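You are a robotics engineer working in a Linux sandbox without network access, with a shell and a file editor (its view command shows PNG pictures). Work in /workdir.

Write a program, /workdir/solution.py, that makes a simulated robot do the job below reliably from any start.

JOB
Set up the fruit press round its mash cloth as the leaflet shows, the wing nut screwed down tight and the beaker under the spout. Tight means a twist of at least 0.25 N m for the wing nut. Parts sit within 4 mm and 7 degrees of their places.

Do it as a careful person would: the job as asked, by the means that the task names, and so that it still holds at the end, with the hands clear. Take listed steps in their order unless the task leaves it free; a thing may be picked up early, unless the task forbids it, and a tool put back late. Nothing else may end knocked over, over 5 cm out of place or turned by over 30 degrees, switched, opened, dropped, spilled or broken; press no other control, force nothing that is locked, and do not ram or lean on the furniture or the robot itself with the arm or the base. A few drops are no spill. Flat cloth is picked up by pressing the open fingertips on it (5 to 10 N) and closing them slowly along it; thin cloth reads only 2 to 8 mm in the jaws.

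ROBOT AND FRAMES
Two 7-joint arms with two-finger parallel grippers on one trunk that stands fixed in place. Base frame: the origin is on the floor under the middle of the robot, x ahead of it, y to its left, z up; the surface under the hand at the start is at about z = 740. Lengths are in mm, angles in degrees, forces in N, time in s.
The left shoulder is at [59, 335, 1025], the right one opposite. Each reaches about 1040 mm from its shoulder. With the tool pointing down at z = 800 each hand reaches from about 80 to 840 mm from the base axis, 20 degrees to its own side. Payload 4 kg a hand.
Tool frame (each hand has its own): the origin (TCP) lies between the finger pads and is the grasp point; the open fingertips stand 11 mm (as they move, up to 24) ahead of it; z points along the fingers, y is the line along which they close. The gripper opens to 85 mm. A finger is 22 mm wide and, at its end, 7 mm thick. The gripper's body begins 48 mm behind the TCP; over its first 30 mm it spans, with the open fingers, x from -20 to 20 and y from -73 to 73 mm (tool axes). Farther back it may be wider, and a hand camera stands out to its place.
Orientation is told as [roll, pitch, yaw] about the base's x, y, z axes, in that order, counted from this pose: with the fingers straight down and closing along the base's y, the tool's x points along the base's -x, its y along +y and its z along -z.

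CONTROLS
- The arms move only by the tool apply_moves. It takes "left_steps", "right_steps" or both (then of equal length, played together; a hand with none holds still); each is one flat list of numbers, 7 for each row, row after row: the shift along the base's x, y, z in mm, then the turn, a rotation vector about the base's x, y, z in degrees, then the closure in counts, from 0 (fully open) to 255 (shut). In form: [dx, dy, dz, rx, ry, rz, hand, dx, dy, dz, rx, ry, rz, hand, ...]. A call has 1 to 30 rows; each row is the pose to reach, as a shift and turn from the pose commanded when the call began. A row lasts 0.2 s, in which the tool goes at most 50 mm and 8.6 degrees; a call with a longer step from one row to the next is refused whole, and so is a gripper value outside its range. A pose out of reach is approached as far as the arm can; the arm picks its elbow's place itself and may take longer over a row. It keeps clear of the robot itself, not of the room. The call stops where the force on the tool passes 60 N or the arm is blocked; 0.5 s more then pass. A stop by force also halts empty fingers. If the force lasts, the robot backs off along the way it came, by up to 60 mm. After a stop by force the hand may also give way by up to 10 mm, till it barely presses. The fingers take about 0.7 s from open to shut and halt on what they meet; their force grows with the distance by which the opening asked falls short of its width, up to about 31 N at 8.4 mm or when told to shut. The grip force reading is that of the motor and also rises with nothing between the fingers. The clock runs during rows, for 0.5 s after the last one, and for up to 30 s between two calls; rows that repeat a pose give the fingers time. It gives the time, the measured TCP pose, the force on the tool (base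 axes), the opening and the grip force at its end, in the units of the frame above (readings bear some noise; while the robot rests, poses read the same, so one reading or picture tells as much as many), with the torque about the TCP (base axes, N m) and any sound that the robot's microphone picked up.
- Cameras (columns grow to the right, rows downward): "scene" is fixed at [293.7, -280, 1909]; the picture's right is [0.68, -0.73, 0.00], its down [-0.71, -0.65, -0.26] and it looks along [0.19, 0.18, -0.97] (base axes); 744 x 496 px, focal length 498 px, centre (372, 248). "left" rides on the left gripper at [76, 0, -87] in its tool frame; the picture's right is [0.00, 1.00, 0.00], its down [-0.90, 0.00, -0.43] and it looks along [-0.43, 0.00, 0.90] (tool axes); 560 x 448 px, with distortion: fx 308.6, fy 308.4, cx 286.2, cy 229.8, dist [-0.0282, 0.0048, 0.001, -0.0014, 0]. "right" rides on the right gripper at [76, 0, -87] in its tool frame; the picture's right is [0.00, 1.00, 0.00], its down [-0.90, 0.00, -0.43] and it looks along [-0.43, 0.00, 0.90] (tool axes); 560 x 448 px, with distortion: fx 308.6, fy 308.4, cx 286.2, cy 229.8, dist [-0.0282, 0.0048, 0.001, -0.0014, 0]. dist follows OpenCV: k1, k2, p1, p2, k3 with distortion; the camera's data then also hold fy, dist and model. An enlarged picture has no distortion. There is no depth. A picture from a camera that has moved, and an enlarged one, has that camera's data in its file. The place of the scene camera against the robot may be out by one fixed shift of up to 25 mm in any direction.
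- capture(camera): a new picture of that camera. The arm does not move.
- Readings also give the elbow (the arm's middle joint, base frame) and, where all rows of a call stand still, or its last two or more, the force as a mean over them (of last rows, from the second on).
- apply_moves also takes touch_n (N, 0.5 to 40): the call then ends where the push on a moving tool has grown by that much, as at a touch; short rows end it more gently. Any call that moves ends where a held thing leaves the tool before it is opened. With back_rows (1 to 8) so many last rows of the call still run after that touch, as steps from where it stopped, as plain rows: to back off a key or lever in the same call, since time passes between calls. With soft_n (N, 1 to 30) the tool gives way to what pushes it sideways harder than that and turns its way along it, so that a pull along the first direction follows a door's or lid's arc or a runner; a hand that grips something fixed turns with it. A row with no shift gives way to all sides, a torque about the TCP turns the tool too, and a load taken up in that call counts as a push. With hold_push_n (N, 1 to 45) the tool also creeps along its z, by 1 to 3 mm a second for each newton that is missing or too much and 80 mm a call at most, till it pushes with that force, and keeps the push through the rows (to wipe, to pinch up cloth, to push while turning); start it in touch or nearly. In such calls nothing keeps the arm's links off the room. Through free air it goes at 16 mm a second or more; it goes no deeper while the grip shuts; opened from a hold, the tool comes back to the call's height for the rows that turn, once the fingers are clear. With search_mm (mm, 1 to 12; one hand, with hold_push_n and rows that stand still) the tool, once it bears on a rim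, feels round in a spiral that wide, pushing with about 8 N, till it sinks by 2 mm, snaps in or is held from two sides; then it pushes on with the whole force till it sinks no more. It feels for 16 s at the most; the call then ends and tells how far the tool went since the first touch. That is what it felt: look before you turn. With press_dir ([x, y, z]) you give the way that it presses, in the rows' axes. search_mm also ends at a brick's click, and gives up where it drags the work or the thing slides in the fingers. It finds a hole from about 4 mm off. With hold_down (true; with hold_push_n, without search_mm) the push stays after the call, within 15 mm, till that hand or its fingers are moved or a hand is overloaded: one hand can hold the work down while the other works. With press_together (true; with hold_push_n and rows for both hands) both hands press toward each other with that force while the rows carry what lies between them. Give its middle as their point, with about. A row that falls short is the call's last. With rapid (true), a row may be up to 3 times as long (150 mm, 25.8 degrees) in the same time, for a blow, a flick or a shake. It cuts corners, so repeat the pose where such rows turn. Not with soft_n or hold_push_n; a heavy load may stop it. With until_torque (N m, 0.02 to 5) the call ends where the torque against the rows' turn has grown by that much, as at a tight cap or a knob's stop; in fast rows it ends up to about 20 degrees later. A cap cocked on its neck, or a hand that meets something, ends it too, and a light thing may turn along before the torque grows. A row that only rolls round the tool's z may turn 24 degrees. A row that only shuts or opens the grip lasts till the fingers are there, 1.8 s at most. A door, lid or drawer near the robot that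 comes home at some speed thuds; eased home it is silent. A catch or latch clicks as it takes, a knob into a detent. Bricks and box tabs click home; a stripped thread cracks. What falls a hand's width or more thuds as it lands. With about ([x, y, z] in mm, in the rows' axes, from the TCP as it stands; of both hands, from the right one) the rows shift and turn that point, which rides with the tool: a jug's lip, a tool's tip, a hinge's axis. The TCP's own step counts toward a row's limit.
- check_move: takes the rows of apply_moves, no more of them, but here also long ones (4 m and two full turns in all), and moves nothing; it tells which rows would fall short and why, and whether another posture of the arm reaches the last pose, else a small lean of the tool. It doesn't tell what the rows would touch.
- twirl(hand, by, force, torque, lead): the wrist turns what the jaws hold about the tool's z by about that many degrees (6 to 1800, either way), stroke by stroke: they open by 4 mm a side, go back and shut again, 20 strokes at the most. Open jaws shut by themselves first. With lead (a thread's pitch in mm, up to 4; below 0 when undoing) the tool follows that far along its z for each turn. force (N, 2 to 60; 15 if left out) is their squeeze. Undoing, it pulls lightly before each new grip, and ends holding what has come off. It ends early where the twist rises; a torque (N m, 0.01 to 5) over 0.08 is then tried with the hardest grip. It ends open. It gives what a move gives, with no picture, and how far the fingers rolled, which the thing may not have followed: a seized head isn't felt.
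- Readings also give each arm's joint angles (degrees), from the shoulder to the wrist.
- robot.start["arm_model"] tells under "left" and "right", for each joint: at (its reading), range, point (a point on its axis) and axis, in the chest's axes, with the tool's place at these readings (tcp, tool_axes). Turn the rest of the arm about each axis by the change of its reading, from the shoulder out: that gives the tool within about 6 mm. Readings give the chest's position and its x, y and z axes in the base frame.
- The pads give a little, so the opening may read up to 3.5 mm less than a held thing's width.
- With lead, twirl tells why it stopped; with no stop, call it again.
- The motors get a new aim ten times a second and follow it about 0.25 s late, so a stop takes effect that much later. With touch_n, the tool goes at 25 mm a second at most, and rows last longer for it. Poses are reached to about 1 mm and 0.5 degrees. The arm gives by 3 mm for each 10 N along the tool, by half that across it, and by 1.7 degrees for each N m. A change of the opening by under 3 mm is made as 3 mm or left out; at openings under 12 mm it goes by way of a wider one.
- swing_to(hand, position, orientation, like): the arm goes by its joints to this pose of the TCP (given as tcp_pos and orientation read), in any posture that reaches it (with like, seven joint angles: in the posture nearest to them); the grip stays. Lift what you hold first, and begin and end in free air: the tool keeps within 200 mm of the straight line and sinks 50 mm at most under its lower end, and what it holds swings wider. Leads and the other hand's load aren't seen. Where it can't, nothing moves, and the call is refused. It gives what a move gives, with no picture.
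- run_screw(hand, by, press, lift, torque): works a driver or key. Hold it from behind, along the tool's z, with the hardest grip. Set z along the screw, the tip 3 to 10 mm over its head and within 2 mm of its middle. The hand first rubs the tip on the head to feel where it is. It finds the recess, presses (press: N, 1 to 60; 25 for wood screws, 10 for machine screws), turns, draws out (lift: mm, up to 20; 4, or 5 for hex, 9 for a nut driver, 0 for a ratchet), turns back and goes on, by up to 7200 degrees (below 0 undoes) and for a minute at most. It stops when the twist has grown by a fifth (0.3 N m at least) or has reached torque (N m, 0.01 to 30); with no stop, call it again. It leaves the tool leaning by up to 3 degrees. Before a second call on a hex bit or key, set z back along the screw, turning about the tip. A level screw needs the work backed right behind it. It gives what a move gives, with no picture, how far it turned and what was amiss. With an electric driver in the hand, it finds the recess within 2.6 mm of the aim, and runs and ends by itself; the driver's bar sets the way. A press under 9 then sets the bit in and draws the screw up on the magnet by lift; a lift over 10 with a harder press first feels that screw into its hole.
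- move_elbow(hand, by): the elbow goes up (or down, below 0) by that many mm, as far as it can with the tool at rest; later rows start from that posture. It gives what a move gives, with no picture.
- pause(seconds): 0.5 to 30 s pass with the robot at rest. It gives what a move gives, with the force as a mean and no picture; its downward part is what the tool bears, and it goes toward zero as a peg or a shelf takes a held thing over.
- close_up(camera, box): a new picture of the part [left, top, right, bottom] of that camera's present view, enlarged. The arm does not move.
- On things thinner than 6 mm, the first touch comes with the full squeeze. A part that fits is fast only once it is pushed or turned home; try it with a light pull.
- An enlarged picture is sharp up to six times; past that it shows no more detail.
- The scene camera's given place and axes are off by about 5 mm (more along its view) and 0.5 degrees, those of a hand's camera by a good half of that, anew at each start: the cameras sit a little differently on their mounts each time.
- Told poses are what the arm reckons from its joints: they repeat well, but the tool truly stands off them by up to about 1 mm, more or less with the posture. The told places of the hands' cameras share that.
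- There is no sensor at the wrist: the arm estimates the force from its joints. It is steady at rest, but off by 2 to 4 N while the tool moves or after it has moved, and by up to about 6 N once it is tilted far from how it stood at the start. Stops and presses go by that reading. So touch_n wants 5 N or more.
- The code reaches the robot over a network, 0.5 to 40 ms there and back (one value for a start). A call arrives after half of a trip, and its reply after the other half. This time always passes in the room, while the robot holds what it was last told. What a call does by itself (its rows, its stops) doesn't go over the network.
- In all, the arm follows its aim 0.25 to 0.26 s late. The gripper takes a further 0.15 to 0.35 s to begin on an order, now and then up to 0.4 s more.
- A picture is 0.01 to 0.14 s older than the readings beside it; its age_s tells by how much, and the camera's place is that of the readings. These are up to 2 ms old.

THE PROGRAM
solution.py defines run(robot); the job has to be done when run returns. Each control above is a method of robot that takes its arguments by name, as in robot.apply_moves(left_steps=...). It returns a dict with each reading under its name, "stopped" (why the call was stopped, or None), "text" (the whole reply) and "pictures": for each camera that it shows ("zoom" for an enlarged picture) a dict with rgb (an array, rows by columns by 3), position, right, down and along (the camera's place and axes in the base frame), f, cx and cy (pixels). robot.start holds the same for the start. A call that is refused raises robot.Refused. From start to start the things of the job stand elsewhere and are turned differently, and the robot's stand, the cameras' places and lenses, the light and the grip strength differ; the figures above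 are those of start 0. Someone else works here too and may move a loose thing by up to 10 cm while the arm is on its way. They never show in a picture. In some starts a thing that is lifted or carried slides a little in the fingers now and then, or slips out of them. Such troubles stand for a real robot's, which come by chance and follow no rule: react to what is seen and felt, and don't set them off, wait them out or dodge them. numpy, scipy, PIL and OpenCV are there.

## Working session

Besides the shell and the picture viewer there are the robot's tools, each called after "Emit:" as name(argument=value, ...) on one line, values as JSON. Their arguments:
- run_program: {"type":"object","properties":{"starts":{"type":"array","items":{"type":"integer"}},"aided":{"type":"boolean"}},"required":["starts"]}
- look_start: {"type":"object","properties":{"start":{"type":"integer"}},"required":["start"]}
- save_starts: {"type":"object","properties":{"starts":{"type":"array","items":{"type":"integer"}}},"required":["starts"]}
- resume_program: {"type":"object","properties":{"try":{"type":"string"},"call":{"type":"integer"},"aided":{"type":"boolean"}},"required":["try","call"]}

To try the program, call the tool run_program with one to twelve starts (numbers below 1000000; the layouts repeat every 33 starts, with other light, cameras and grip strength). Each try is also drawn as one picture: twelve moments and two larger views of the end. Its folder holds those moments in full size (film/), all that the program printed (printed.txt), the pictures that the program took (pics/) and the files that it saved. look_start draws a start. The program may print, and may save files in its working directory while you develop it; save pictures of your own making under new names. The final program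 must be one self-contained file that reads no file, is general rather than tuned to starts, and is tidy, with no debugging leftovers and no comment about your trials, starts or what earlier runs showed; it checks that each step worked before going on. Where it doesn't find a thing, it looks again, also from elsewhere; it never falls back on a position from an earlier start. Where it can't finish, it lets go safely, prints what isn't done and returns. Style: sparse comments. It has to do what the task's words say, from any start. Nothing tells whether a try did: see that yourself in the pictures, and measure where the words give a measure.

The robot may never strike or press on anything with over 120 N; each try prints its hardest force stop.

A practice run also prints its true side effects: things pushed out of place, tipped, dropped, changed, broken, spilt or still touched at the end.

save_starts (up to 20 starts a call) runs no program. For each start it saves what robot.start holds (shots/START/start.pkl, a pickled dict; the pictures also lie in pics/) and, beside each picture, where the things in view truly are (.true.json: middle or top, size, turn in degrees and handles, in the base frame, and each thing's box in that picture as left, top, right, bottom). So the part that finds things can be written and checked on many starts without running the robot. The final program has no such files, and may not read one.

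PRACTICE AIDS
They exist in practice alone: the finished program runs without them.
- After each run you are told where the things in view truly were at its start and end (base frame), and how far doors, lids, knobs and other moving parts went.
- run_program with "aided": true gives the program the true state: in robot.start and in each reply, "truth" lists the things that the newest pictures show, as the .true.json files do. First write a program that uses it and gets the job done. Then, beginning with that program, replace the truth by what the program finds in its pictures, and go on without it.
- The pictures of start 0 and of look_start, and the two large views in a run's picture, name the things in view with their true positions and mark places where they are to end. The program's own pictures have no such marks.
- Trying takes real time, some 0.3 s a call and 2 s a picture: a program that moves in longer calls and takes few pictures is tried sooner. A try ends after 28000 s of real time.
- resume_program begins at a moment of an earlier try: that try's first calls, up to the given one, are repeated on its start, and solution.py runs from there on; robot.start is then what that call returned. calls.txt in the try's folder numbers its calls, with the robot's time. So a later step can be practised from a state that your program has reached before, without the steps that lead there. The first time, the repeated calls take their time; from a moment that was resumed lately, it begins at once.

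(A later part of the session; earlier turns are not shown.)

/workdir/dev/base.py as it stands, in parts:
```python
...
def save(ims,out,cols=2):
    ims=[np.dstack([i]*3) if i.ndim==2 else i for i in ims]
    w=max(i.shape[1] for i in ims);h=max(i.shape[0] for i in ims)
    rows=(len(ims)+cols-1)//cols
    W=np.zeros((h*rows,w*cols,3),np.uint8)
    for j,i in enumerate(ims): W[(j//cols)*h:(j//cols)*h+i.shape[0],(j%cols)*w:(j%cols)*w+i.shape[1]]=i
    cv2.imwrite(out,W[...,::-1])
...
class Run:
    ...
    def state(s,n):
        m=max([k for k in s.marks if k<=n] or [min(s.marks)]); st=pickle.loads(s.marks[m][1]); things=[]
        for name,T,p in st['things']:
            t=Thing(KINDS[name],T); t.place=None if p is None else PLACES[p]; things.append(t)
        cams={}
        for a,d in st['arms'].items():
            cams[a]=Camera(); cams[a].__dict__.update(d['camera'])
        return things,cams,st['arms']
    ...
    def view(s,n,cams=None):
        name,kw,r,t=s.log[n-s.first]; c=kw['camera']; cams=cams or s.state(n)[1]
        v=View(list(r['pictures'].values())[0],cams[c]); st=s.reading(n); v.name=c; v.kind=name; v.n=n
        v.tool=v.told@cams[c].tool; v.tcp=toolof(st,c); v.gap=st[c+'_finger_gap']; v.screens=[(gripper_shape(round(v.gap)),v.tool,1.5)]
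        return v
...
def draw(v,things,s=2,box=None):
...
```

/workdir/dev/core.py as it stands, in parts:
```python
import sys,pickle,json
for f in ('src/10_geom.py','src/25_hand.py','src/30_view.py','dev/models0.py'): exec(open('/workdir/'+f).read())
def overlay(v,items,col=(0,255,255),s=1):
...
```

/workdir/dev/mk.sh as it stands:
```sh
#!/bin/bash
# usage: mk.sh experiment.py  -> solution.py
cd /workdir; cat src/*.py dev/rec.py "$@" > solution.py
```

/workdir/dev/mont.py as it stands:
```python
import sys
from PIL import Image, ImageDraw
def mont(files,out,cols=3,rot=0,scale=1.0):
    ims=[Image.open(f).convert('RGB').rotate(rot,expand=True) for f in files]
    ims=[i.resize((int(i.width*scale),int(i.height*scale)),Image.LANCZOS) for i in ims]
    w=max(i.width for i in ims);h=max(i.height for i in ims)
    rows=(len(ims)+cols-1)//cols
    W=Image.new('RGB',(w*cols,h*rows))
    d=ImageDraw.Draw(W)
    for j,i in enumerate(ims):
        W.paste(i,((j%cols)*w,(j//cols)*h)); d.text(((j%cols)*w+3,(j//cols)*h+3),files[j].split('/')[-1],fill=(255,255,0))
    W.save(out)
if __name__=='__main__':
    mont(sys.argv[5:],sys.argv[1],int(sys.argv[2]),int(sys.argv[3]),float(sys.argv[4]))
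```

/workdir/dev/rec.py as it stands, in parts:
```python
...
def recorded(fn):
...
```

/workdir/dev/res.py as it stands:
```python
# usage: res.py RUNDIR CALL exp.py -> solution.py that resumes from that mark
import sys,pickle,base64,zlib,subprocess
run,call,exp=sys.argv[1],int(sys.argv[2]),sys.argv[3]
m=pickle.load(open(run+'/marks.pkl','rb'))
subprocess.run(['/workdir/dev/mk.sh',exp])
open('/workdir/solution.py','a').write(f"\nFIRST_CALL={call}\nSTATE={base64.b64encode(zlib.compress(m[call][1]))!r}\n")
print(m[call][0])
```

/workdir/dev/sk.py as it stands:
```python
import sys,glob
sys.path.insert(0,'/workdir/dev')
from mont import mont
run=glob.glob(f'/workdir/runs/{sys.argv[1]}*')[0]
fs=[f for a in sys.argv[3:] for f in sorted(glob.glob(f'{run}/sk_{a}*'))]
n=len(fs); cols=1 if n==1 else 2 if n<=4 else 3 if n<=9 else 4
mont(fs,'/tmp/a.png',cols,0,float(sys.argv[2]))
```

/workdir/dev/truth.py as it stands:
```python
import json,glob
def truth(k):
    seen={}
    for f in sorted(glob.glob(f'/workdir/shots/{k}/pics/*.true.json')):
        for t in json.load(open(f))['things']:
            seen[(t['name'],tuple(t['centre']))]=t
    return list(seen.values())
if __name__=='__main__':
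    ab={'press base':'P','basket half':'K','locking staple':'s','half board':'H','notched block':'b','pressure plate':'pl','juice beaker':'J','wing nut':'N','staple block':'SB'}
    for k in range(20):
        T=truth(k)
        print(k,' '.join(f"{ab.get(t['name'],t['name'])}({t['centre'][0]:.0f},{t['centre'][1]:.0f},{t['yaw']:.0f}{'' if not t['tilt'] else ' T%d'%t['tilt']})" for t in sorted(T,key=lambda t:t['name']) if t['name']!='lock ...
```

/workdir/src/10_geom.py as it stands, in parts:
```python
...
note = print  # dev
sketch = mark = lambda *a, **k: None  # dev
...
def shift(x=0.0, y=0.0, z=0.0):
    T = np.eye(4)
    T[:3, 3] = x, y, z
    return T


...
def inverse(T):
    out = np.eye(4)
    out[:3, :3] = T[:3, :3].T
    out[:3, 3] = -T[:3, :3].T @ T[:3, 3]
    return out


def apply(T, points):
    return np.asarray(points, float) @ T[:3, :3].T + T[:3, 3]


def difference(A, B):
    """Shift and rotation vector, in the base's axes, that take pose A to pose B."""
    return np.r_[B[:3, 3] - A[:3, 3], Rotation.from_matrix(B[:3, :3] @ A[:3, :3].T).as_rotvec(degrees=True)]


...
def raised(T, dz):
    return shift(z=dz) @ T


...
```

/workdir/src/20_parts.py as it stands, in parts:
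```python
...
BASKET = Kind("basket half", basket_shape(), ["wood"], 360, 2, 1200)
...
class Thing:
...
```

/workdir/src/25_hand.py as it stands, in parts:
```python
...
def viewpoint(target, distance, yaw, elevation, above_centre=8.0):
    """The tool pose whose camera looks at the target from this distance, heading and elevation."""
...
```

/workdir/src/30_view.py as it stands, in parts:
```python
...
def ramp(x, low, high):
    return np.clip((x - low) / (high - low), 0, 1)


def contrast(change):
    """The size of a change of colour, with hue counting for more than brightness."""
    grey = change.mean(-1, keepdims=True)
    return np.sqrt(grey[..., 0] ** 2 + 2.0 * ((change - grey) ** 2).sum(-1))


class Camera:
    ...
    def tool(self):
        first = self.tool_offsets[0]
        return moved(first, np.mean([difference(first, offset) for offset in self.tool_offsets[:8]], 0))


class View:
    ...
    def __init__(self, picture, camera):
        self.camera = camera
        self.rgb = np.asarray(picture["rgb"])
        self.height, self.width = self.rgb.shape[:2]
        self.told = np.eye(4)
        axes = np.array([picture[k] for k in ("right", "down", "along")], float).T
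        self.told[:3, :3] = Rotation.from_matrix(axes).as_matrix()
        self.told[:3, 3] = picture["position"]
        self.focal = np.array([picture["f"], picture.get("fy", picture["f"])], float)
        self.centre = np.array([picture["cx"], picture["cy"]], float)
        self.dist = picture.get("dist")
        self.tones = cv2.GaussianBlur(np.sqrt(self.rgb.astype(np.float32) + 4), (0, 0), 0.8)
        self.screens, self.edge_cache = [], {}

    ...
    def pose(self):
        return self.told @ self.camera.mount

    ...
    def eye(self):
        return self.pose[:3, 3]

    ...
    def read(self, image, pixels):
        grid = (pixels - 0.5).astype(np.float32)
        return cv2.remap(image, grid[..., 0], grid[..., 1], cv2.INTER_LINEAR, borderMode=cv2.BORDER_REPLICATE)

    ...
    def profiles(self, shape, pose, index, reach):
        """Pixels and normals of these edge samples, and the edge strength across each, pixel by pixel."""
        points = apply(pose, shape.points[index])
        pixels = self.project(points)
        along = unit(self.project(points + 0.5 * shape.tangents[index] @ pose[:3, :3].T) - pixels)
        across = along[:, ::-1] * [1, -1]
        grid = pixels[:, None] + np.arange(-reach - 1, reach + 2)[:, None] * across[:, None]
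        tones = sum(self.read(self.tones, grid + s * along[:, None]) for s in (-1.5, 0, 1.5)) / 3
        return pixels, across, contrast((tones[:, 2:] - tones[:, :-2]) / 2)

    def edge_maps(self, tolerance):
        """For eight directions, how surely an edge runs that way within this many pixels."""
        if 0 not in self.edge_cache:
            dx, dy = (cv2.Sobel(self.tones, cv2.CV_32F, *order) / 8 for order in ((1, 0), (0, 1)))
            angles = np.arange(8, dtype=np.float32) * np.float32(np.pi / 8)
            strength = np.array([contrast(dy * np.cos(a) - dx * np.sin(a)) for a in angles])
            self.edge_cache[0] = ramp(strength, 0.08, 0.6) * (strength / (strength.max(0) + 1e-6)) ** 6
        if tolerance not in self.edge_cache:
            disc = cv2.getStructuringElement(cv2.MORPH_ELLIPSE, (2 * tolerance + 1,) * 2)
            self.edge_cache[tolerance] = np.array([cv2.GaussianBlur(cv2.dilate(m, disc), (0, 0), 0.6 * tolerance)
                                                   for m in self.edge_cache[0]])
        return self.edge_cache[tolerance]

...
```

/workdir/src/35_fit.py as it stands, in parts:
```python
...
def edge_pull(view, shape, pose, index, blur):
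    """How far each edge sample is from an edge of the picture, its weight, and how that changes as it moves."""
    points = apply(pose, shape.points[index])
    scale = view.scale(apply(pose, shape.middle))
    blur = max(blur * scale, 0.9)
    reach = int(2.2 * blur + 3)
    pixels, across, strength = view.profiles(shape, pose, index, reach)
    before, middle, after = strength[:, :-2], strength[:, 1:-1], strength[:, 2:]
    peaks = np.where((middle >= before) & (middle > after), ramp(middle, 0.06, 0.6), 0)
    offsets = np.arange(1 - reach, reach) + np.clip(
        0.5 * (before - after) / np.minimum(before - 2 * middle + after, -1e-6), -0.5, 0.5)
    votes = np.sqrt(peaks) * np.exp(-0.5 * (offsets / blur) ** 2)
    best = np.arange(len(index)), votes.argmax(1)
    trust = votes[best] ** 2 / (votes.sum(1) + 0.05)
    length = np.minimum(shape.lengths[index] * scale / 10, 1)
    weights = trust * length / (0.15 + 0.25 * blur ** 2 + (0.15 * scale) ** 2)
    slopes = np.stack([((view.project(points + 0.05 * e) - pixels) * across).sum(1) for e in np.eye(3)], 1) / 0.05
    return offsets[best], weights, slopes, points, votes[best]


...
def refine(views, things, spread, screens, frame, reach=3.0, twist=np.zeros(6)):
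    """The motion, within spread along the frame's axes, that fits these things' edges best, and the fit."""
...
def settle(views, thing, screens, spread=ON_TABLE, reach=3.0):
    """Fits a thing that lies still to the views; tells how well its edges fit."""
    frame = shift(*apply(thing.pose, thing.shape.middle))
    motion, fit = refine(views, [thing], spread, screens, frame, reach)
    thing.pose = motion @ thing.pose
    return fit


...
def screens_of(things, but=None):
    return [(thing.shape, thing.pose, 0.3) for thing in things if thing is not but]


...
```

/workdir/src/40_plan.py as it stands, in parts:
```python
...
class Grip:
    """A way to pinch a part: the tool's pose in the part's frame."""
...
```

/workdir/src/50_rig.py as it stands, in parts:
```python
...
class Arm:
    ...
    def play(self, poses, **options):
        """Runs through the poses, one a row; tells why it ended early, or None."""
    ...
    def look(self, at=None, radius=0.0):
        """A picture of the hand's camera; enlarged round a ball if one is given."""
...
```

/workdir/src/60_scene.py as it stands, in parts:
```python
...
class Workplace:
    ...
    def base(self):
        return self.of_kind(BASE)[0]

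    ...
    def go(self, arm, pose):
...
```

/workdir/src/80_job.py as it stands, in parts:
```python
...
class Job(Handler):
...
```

View /tmp/a.png

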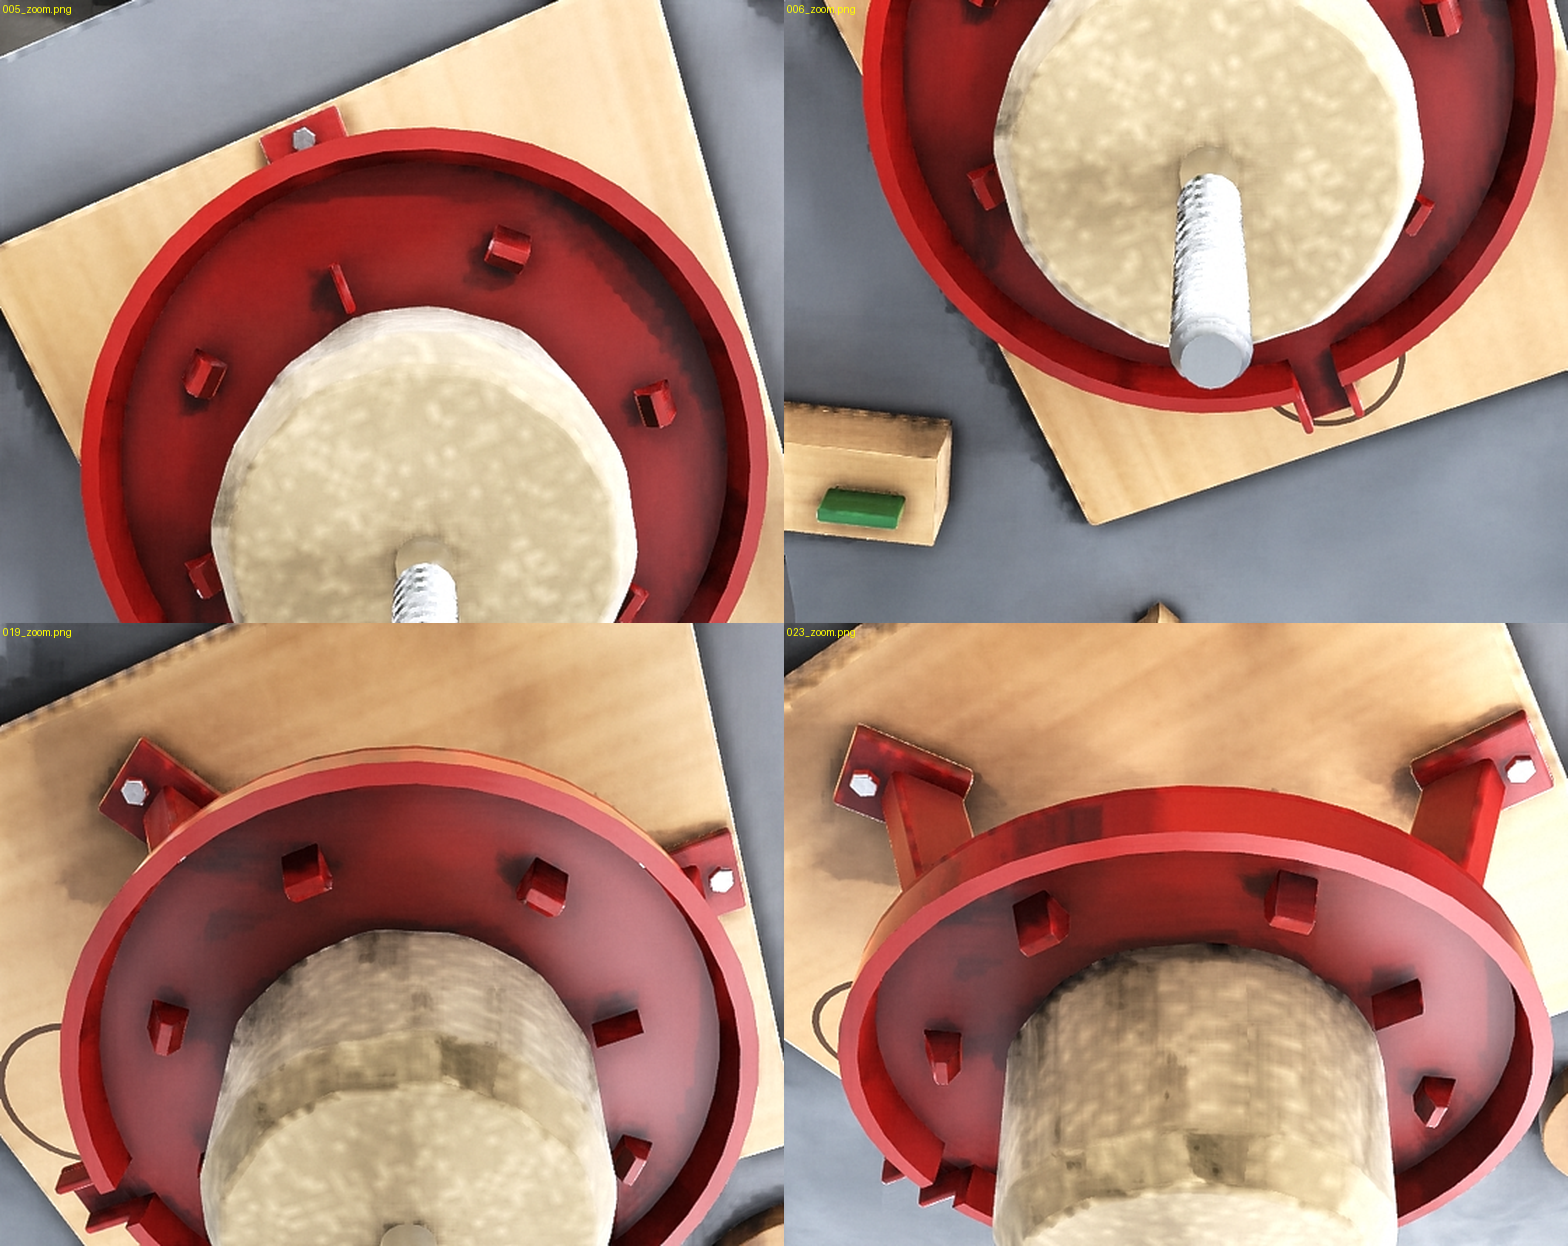

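```bash
cd /workdir; python - <<'EOF'
p='src/30_view.py'; s=open(p).read()
s=s.replace("self.tones = cv2.GaussianBlur(np.sqrt(self.rgb.astype(np.float32) + 4), (0, 0), 0.8)","self.tones = cv2.GaussianBlur(self.rgb.astype(np.float32) + 4, (0, 0), 0.8)")
s=s.replace('''"""Pixels and normals of these edge samples, and the edge strength across each, pixel by pixel."""''','''"""Pixels and normals of these edge samples, and contrast and brightness across each, pixel by pixel."""''')
s=s.replace("return pixels, across, contrast((tones[:, 2:] - tones[:, :-2]) / 2)","return pixels, across, contrast((tones[:, 2:] - tones[:, :-2]) / 2), tones[:, 1:-1].mean(2)")
s=s.replace("cv2.Sobel(self.tones, cv2.CV_32F","cv2.Sobel(np.sqrt(self.tones), cv2.CV_32F")
open(p,'w').write(s)
p='src/35_fit.py'; s=open(p).read()
s=s.replace("pixels, across, strength = view.profiles","pixels, across, strength, brightness = view.profiles")
s=s.replace("ramp(middle, 0.06, 0.6), 0)","ramp(middle / np.sqrt(brightness[:, 1:-1]), 0.12, 1.2), 0)")
open(p,'w').write(s)
EOF
python /tmp/n.py | cut -c1-170; cat > /tmp/m.py <<'EOF'
exec(open('/workdir/dev/base.py').read())
R=Run('011'); things,cams,arms=R.state(31)
b=[t for t in things if t.kind is BASKET and t.pose[1,3]>400][0]
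v=R.view(34,cams); T0=b.pose
for sp in ([3,3,.1,.03,.03,3],[3,3,3,3,3,3]):
    b.pose=T0; f=settle([v],b,screens_of(things,b),np.array(sp),2); print(difference(np.eye(4),inverse(T0)@b.pose),f)
things2,_,arms=R.state(50); g=Grip(*arms['left']['grip']); print(difference(np.eye(4),g.pose))
ims=[]
for n in (40,43,46,50):
    v=R.view(n,cams); b.pose=T1=v.tool@inverse(g.pose)
    ims.append(draw(v,[b],3,(110,60,330,400)))
    pads=v.tool@shift(z=20)
    for sp in ([3,3,3,3,3,3],[3,3,3,.1,3,.1]):
        m,f=refine([v],[b],np.array(sp),[],pads,2); print(n,difference(np.eye(4),inverse(g.pose@shift(z=0))@np.eye(4)@np.eye(4))[:0],difference(np.eye(4),inverse(T1@shift(60,0,83))@m@T1@shift(60,0,83)),round(f,2))
        if n==40: ims.append(draw(v,[Thing(BASKET,m@T1)],3,(110,60,330,400)))
save(ims[:3],'/tmp/a.png',3)
EOF
python /tmp/m.py
```

```text
[489.18  34.67 739.78] 91.48110474851553
3 l 605 [-0.3 -0.1  0. ] board  -0.5 -1.6 r  0.4|rimout  -0.8 -0.9 r  0.1|rimin   0.1 -0.3 r -0.3|                        |                        
7 l 504 [ 0.1 -0.2  0.2] board  -0.6  0.6 r  0.0|rimout  -0.2 -0.2 r  0.1|rimin   0.3  0.3 r -1.2|spout   0.3  0.4 r -0.9|                        
9 l 458 [-0.2  0.2  0.1] board  -0.5  0.7 r  0.3|rimout  -0.4  0.5 r -0.4|rimin  -0.2  0.5 r -0.8|spout   0.7  0.4 r -0.7|spindl  -0.1  0.4 r -0.0
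16 r 524 [-0.5 -0.1  0.2] board  -0.2 -0.7 r  0.5|rimout   0.3 -0.3 r  0.4|rimin   0.0 -0.4 r  0.4|                        |                        
18 r 482 [-0.2  0.  -0.2] board  -0.3 -0.2 r  0.2|rimout  -0.1 -0.3 r  0.0|rimin  -0.0 -0.2 r -0.3|spout  -0.2 -0.7 r -0.5|spindl   0.2  0.0 r  0.0
20 r 433 [-0.6 -0.5  0. ] board   0.4  0.2 r  0.3|rimout   0.4  0.2 r  0.1|rimin   0.4  0.1 r -0.3|spout  -0.2 -0.3 r  0.0|spindl   0.2  0.4 r -0.0
22 r 437 [-0.2 -0.  -0.2] board   0.1  0.3 r  0.2|rimout   0.2  0.1 r  0.0|rimin   0.3  0.2 r -0.3|spout  -0.2  0.1 r  0.1|spindl  -0.1 -0.3 r -0.1
24 r 431 [-1.2  0.2 -0.2] board   0.5 -0.3 r  0.4|rimout   0.3 -0.2 r  0.1|rimin   0.3 -0.1 r -0.3|spout  -1.1  0.1 r  0.5|spindl   0.9 -0.3 r -0.2
27 l 427 [-0.6 -0.5 -0.1] board  -0.9  0.1 r  0.5|rimout  -0.6  0.1 r -0.1|rimin  -0.5  0.4 r -0.8|spout   0.6 -0.2 r -1.0|spindl  -0.4 -0.1 r -0.4
29 l 432 [-0.2 -0.3 -0.2] board  -0.5 -0.1 r  0.4|rimout  -0.1  0.0 r -0.1|rimin   0.1 -0.1 r -0.7|spout  -0.2 -1.1 r -0.1|spindl   0.2  0.2 r  0.1
31 l 427 [-0.6 -0.5 -0.1] board  -0.9  0.2 r  0.4|rimout  -0.9  0.1 r -0.1|rimin  -1.0 -0.1 r -0.7|spout  -0.8 -0.7 r -0.4|spindl  -0.7  0.1 r -0.0
43 l 349 [ 0.1 -0.  -0. ] board  -0.9 -0.0 r  0.2|rimout  -0.5 -0.2 r  0.0|rimin  -0.4 -0.4 r -0.4|spout   0.2 -0.7 r  0.3|spindl   0.0  0.0 r -0.0
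46 l 311 [ 0.1 -0.2  0.2] board  -1.0  0.2 r  0.1|rimout  -0.4  0.5 r -0.3|rimin  -0.3  0.2 r -0.6|spout  -1.0  0.2 r  0.4|spindl   0.2  0.2 r -0.1
48 l 310 [-0.2 -0.1 -0.1] board  -0.8  0.2 r  0.3|rimout  -0.3  0.4 r -0.2|rimin  -0.0  0.2 r -0.6|spout  -1.8  0.2 r  1.4|spindl   0.0  0.6 r  0.0
50 l 310 [0.  0.  0.2] board  -1.1  0.0 r  0.2|rimout  -0.5  0.3 r -0.3|rimin  -0.3  0.2 r -0.6|spout  -1.8  0.3 r  1.4|spindl  -0.1  0.4 r -0.0
[ 0.3  -0.46 -0.01 -0.01  0.01  0.48] 0.8009805719684784
[-0.01 -0.61  0.08 -0.12  0.25  0.5 ] 0.8097259614987938
[  59.9    -7.96  100.87 -114.04 -114.04  -24.24]
40 [] [-0.19  0.87 -0.62  0.33  0.83  1.62] 0.77
40 [] [-0.3  -0.66  3.   -0.31  0.07  0.3 ] 0.55
43 [] [-0.17  0.79 -0.33  0.12  1.01  1.71] 0.72
43 [] [-0.39 -0.86  2.89 -0.71  0.04  0.23] 0.47
46 [] [-0.08  0.79  0.04  0.15  0.74  1.68] 0.74
46 [] [-0.35 -0.78  3.56 -0.44  0.03  0.28] 0.54
50 [] [-0.1   0.74  0.33  0.02  0.67  1.62] 0.76
50 [] [-0.39 -0.74  3.56 -0.52  0.03  0.28] 0.56
```

View /tmp/a.png

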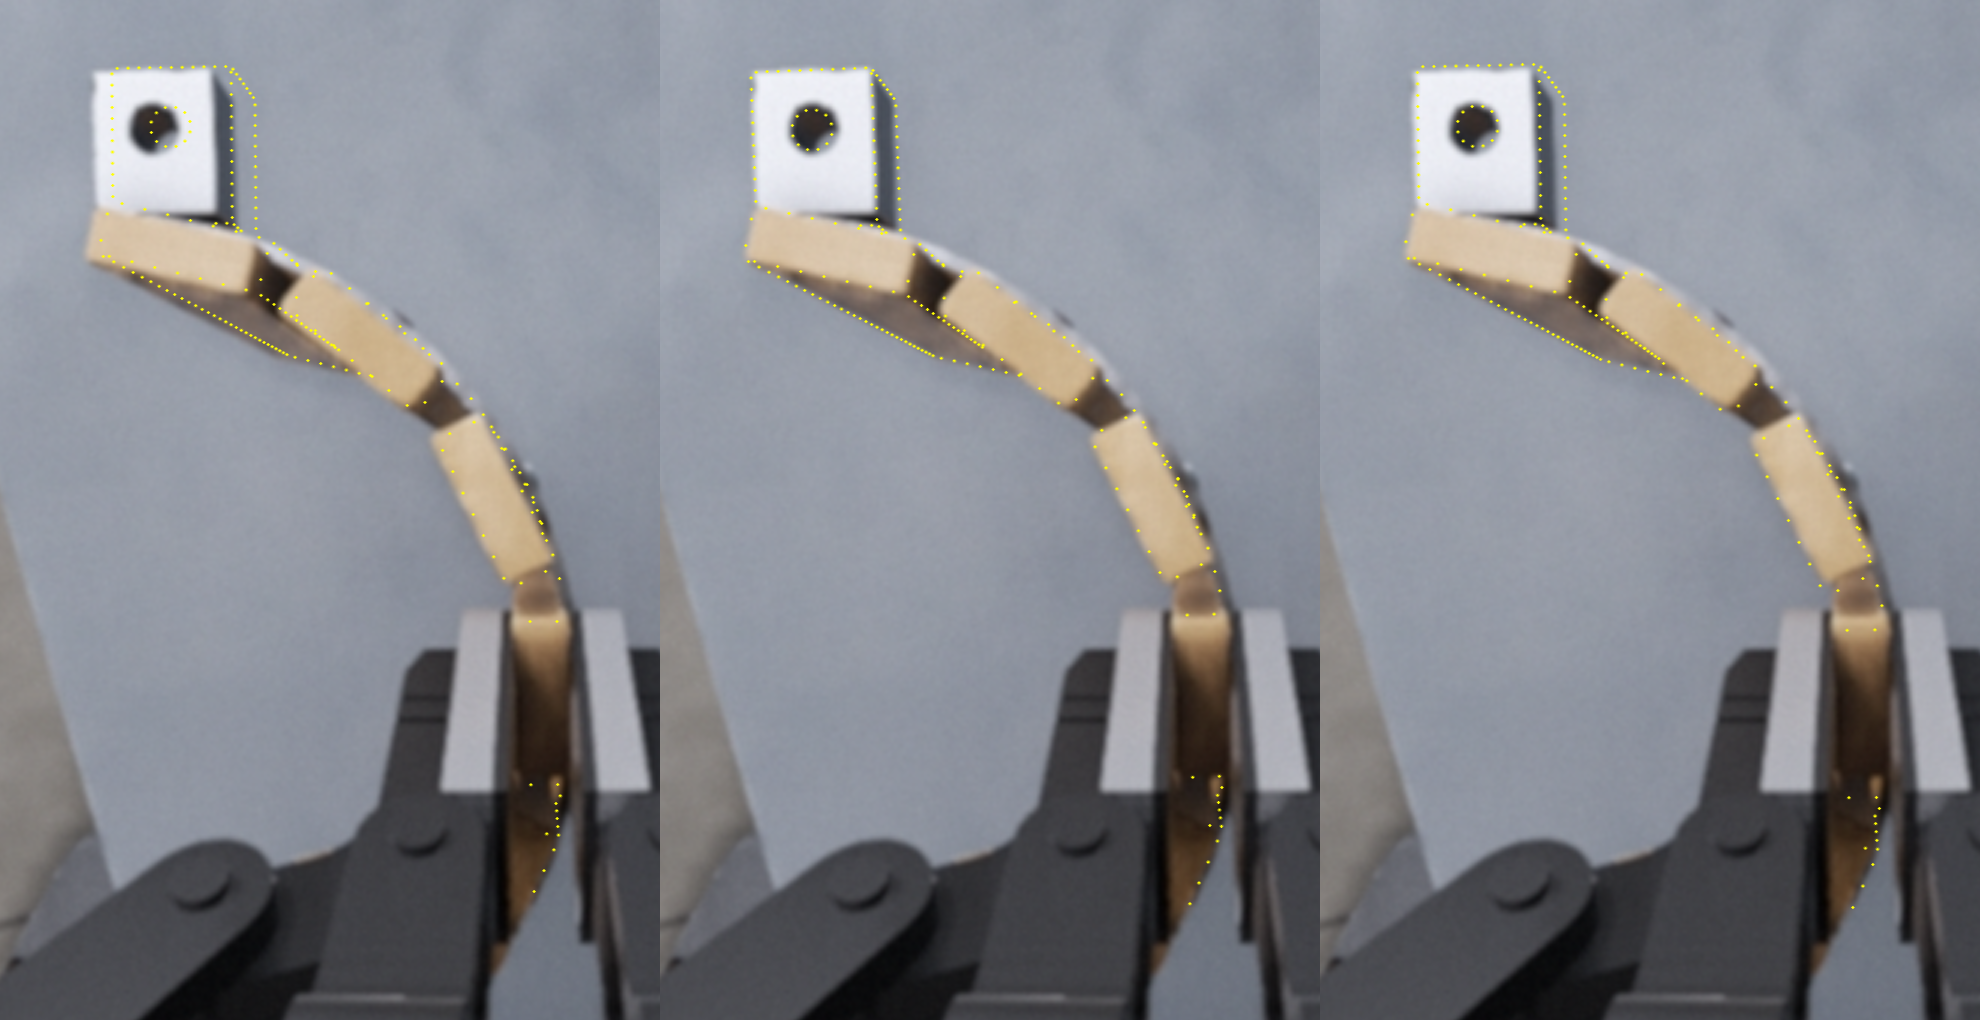

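```bash
cd /workdir; cat > dev/e4.py <<'EOF'
def exp(robot):
    job=Job(robot); L,Rr=job.rig.arms
    base=job.base.pose
    def looks(yaws):
        for yaw,el in yaws:
            tgt=apply(base,(-35,0,110))
            try: job.go(Rr,viewpoint(tgt,270,yaw,el))
            except Setback as e: note(e); continue
            v=Rr.look(); z=Rr.look(apply(base,(-30,0,115)),75); sketch([v,z],[job.base,L.load],'side')
    L.look()
    looks([(115,35),(85,30),(55,35)])
    st=L.play([raised(L.aim,-d) for d in (2,4,6,8,10,12,14,16)],touch_n=6); note(st,L.force)
    L.look()
    v=Rr.look(); z=Rr.look(apply(base,(-20,45,90)),30); z=Rr.look(apply(base,(-60,0,90)),30)
run=recorded(exp)
EOF
python dev/res.py runs/011_start2 50 dev/e4.py
```

```text
lower
```

Emit:
resume_program(try="011_start2", call=50)

```text
start 2: the program ran to its end; ended at 130 s after 15 calls; force stops 0; side effects: press half1 is still touched; picture: runs/012_start2/film.png
truly, at the start (base frame, mm): press base middle [516.0, 35.0, 863.0], turned 91.0 degrees; basket half middle [599.0, 227.0, 786.0], turned 94.0 degrees; locking staple middle [603.0, -146.0, 767.0], turned -117.0 degrees; basket half middle [442.0, 443.0, 786.0], turned -15.0 degrees; locking staple middle [574.0, -203.0, 767.0], turned -117.0 degrees; half board middle [408.0, 237.0, 753.0], turned -5.0 degrees; half board middle [607.0, 417.0, 753.0], turned -121.0 degrees; notched block middle [399.0, -132.0, 750.0], turned -153.0 degrees; notched block middle [730.0, -102.0, 750.0], turned -68.0 degrees; notched block middle [535.0, -416.0, 750.0], turned -131.0 degrees; notched block middle [453.0, -191.0, 750.0], turned 11.0 degrees; pressure plate middle [454.0, -289.0, 750.0], turned 59.0 degrees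; juice beaker middle [735.0, -333.0, 766.0], turned 54.0 degrees; wing nut middle [611.0, -306.0, 755.0], turned -90.0 degrees; staple block middle [588.0, -175.0, 755.0], turned -117.0 degrees
truly, at the end (base frame, mm): press base middle [516.0, 35.0, 863.0], turned 91.0 degrees; basket half middle [599.0, 227.0, 786.0], turned 94.0 degrees; locking staple middle [603.0, -146.0, 767.0], turned -117.0 degrees; basket half middle [490.0, 2.0, 865.0], turned -89.0 degrees; locking staple middle [574.0, -203.0, 767.0], turned -117.0 degrees; half board middle [408.0, 237.0, 753.0], turned -5.0 degrees; half board middle [607.0, 417.0, 753.0], turned -121.0 degrees; notched block middle [399.0, -132.0, 750.0], turned -153.0 degrees; notched block middle [730.0, -102.0, 750.0], turned -68.0 degrees; notched block middle [535.0, -416.0, 750.0], turned -131.0 degrees; notched block middle [453.0, -191.0, 750.0], turned 11.0 degrees; pressure plate middle [454.0, -289.0, 750.0], turned 59.0 degrees; juice beaker middle [735.0, -333.0, 766.0], turned 54.0 degrees; wing nut middle [611.0, -306.0, 755.0], turned -90.0 degrees; staple block middle [588.0, -175.0, 755.0], turned -117.0 degrees
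calls 65 real time 19 cpu 1
```

```bash
cd /workdir; cat runs/012_start2/notes.txt | cut -c1-250; ls runs/012_start2 runs/012_start2/pics; python dev/sk.py 012 0.8 0
```

```text
[61] None [-0.7  1.3  0.6]
runs/012_start2:
calls.txt
film
film.png
log.pkl
marks.pkl
notes.txt
pics
printed.txt
sk_054_side0.jpg
sk_054_side1.jpg
sk_057_side0.jpg
sk_057_side1.jpg
sk_060_side0.jpg
sk_060_side1.jpg
solution.py

runs/012_start2/pics:
063_left.json
063_left.png
064_left.json
064_left.png
067_right.json
067_right.png
068_zoom.json
068_zoom.png
070_right.json
070_right.png
071_zoom.json
071_zoom.png
073_right.json
073_right.png
074_zoom.json
074_zoom.png
076_left.json
076_left.png
077_right.json
077_right.png
078_zoom.json
078_zoom.png
079_zoom.json
079_zoom.png
```

View /tmp/a.png

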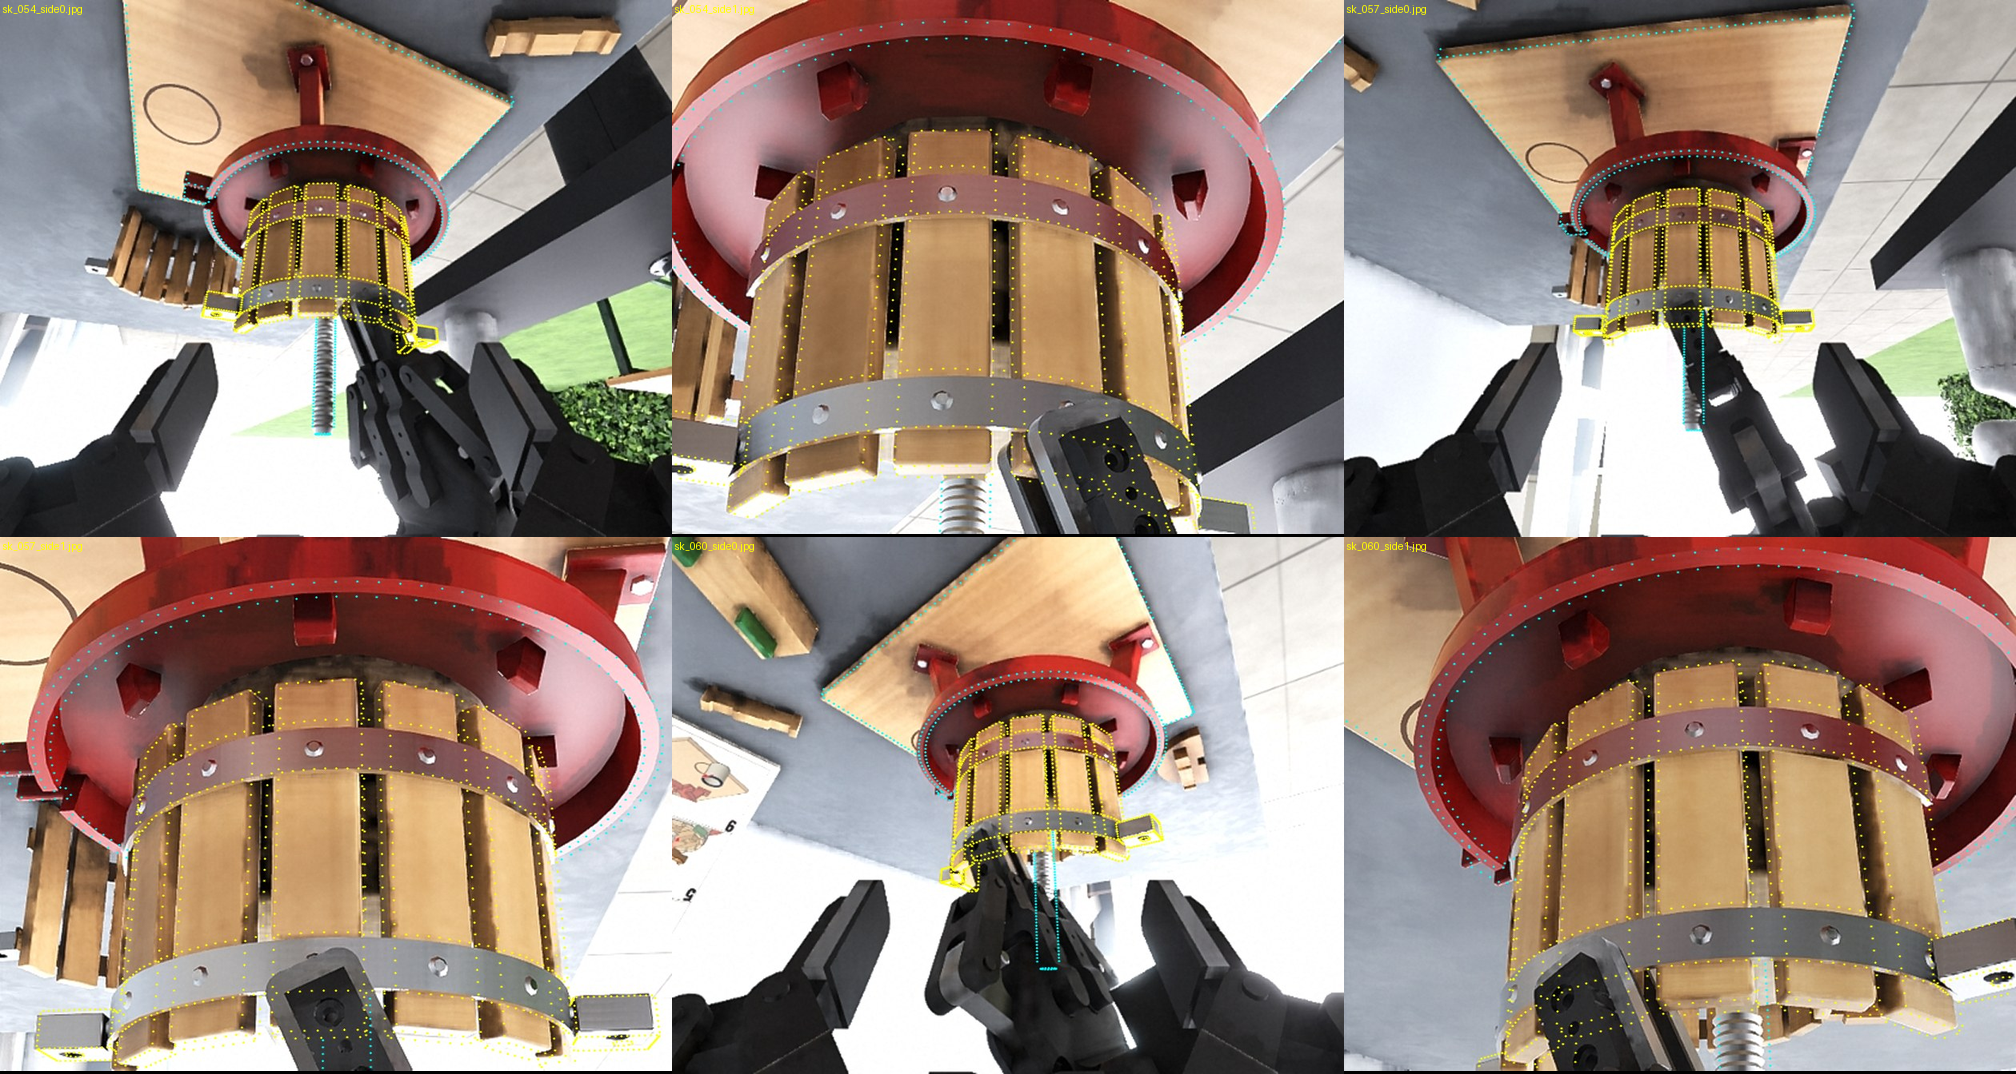

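```bash
cd /workdir; cat > dev/calls.py <<'EOF'
exec(open('/workdir/dev/base.py').read())
R=Run(sys.argv[1]); a,b=int(sys.argv[2]),int(sys.argv[3]); full=len(sys.argv)>4
for n in range(a,b+1):
    if n-R.first>=len(R.log): break
    name,kw,r,t=R.log[n-R.first]
    if isinstance(r,tuple): print(n,name,r); continue
    if 'left_tcp_pos' not in r: print(n,name); continue
    s='left' if 'left_steps' in kw or kw.get('hand')=='left' else 'right'
    st=np.array(kw.get(s+'_steps',[0]*7)).reshape(-1,7)
    print(n,name,s[0],len(st),st[-1].round(1),{k:v for k,v in kw.items() if 'steps' not in k},'->',r[s+'_tcp_pos'],r[s+'_orientation'],'F',r[s+'_force'],'T',r[s+'_wrist_torque'],'g',r[s+'_finger_gap'],r['clock'],(r['stopped'] or '')[:30])
    if full: print(st[:,:3].round(1).tolist()); print('   ',r['text'][:900])
EOF
python dev/calls.py 011 49 53; python dev/calls.py 011 51 51 f; python dev/calls.py 012 61 61 f
```

```text
49 apply_moves l 5 [  0.2   0.3  -0.1   0.1  -0.    0.  255. ] {} -> [481.9, -24.6, 937.2] [1.2, 24.2, -179.9] F [-1.5, 0.3, -0.8] T [-0.01, -0.33, -0.04] g 8.3 118.1 
50 capture
51 apply_moves l 10 [ -0.5   0.9 -21.6   0.1   0.    0.1 255. ] {'touch_n': 8} -> [481.3, -24.8, 928.5] [0.8, 24.4, 179.9] F [-1.4, -3.2, -0.3] T [0.34, -0.16, -0.03] g 8.3 120.1 stopped in row 6 (left hand): 
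52 apply_moves l 4 [ -0.4   0.1  12.6   0.1   0.1   0.3 255. ] {} -> [481.0, -23.5, 940.8] [0.9, 24.4, -179.6] F [-1.9, 0.4, -1.4] T [-0.01, -0.34, -0.06] g 8.3 121.4 
53 apply_moves l 3 [  0.   0.  -5.   0.   0.   0. 255.] {} -> [481.0, -23.5, 936.0] [0.6, 24.1, -179.8] F [-1.3, -1.0, 0.0] T [0.02, -0.32, -0.04] g 8.3 122.5 
51 apply_moves l 10 [ -0.5   0.9 -21.6   0.1   0.    0.1 255. ] {'touch_n': 8} -> [481.3, -24.8, 928.5] [0.8, 24.4, 179.9] F [-1.4, -3.2, -0.3] T [0.34, -0.16, -0.03] g 8.3 120.1 stopped in row 6 (left hand): 
[[-0.5, 0.9, -2.1], [-0.5, 0.9, -5.6], [-0.5, 0.9, -9.1], [-0.5, 0.9, -12.6], [-0.5, 0.9, -14.6], [-0.5, 0.9, -16.6], [-0.5, 0.9, -18.6], [-0.5, 0.9, -20.1], [-0.5, 0.9, -21.6], [-0.5, 0.9, -21.6]]
    clock: 120.1
left_tcp_pos: [481.3, -24.8, 928.5]
left_orientation: [0.8, 24.4, 179.9]
left_force: [-1.4, -3.2, -0.3]
left_wrist_torque: [0.34, -0.16, -0.03]
left_finger_gap: 8.3
left_grasp_force: 33.1
left_joint angles: [81.7, 35.1, 49.5, 98.4, -16.9, 38.4, -30.5]
left_elbow: [103.1, 88.0, 1366.0]
right_tcp_pos: [329.6, -519.5, 1080.3]
right_orientation: [-0.1, 0.0, -130.0]
right_force: [-1.1, 0.1, -0.7]
right_wrist_torque: [0.18, -0.26, -0.07]
right_finger_gap: 85.3
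right_grasp_force: 0.0
right_joint angles: [-34.3, 2.8, 1.2, 97.3, -0.1, 80.0, 85.4]
right_elbow: [73.9, -346.1, 1445.1]
left joints allow a turn about the tool's z of: [260.0, -180.0]
chest position: [0.1, 0.1, 1024.8]
chest axes: [[1.0, 0.0, 0.0], [0.0, 1.0, 0.0], [0.0, 0.0, 1.0]]
stopped in row 6 (left hand): the force on the tool changed by as much as was asked; the commanded pose now lies on the row's line, as far along
61 apply_moves l 8 [  0.   0. -16.   0.   0.   0. 255.] {'touch_n': 6} -> [482.0, -24.5, 920.7] [1.2, 24.2, -179.9] F [-0.7, 1.3, 0.6] T [-0.2, -0.25, -0.1] g 8.3 129.4 
[[0.0, 0.0, -2.0], [0.0, 0.0, -4.0], [0.0, 0.0, -6.0], [0.0, 0.0, -8.0], [0.0, 0.0, -10.0], [0.0, 0.0, -12.0], [0.0, 0.0, -14.0], [0.0, 0.0, -16.0]]
    clock: 129.4
left_tcp_pos: [482.0, -24.5, 920.7]
left_orientation: [1.2, 24.2, -179.9]
left_force: [-0.7, 1.3, 0.6]
left_wrist_torque: [-0.2, -0.25, -0.1]
left_finger_gap: 8.3
left_grasp_force: 32.8
left_joint angles: [80.9, 35.5, 48.7, 99.0, -17.7, 37.3, -30.0]
left_elbow: [106.9, 85.9, 1364.9]
right_tcp_pos: [428.3, -87.3, 982.4]
right_orientation: [0.2, -37.7, 55.0]
right_force: [1.8, 0.3, -0.4]
right_wrist_torque: [0.06, 0.17, 0.15]
right_finger_gap: 85.3
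right_grasp_force: 0.0
right_joint angles: [13.3, 6.5, -5.4, 126.9, -56.0, 25.5, -96.2]
right_elbow: [107.0, -324.0, 1443.0]
left joints allow a turn about the tool's z of: [260.0, -180.0]
chest position: [0.1, 0.1, 1024.8]
chest axes: [[1.0, 0.0, 0.0], [0.0, 1.0, 0.0], [0.0, 0.0, 1.0]]
```

```bash
cd /workdir; python dev/mont.py /tmp/a.png 2 180 1.5 runs/012_start2/pics/078_zoom.png runs/012_start2/pics/079_zoom.png runs/012_start2/pics/076_left.png runs/012_start2/pics/077_right.png
```

```text
(no output)
```

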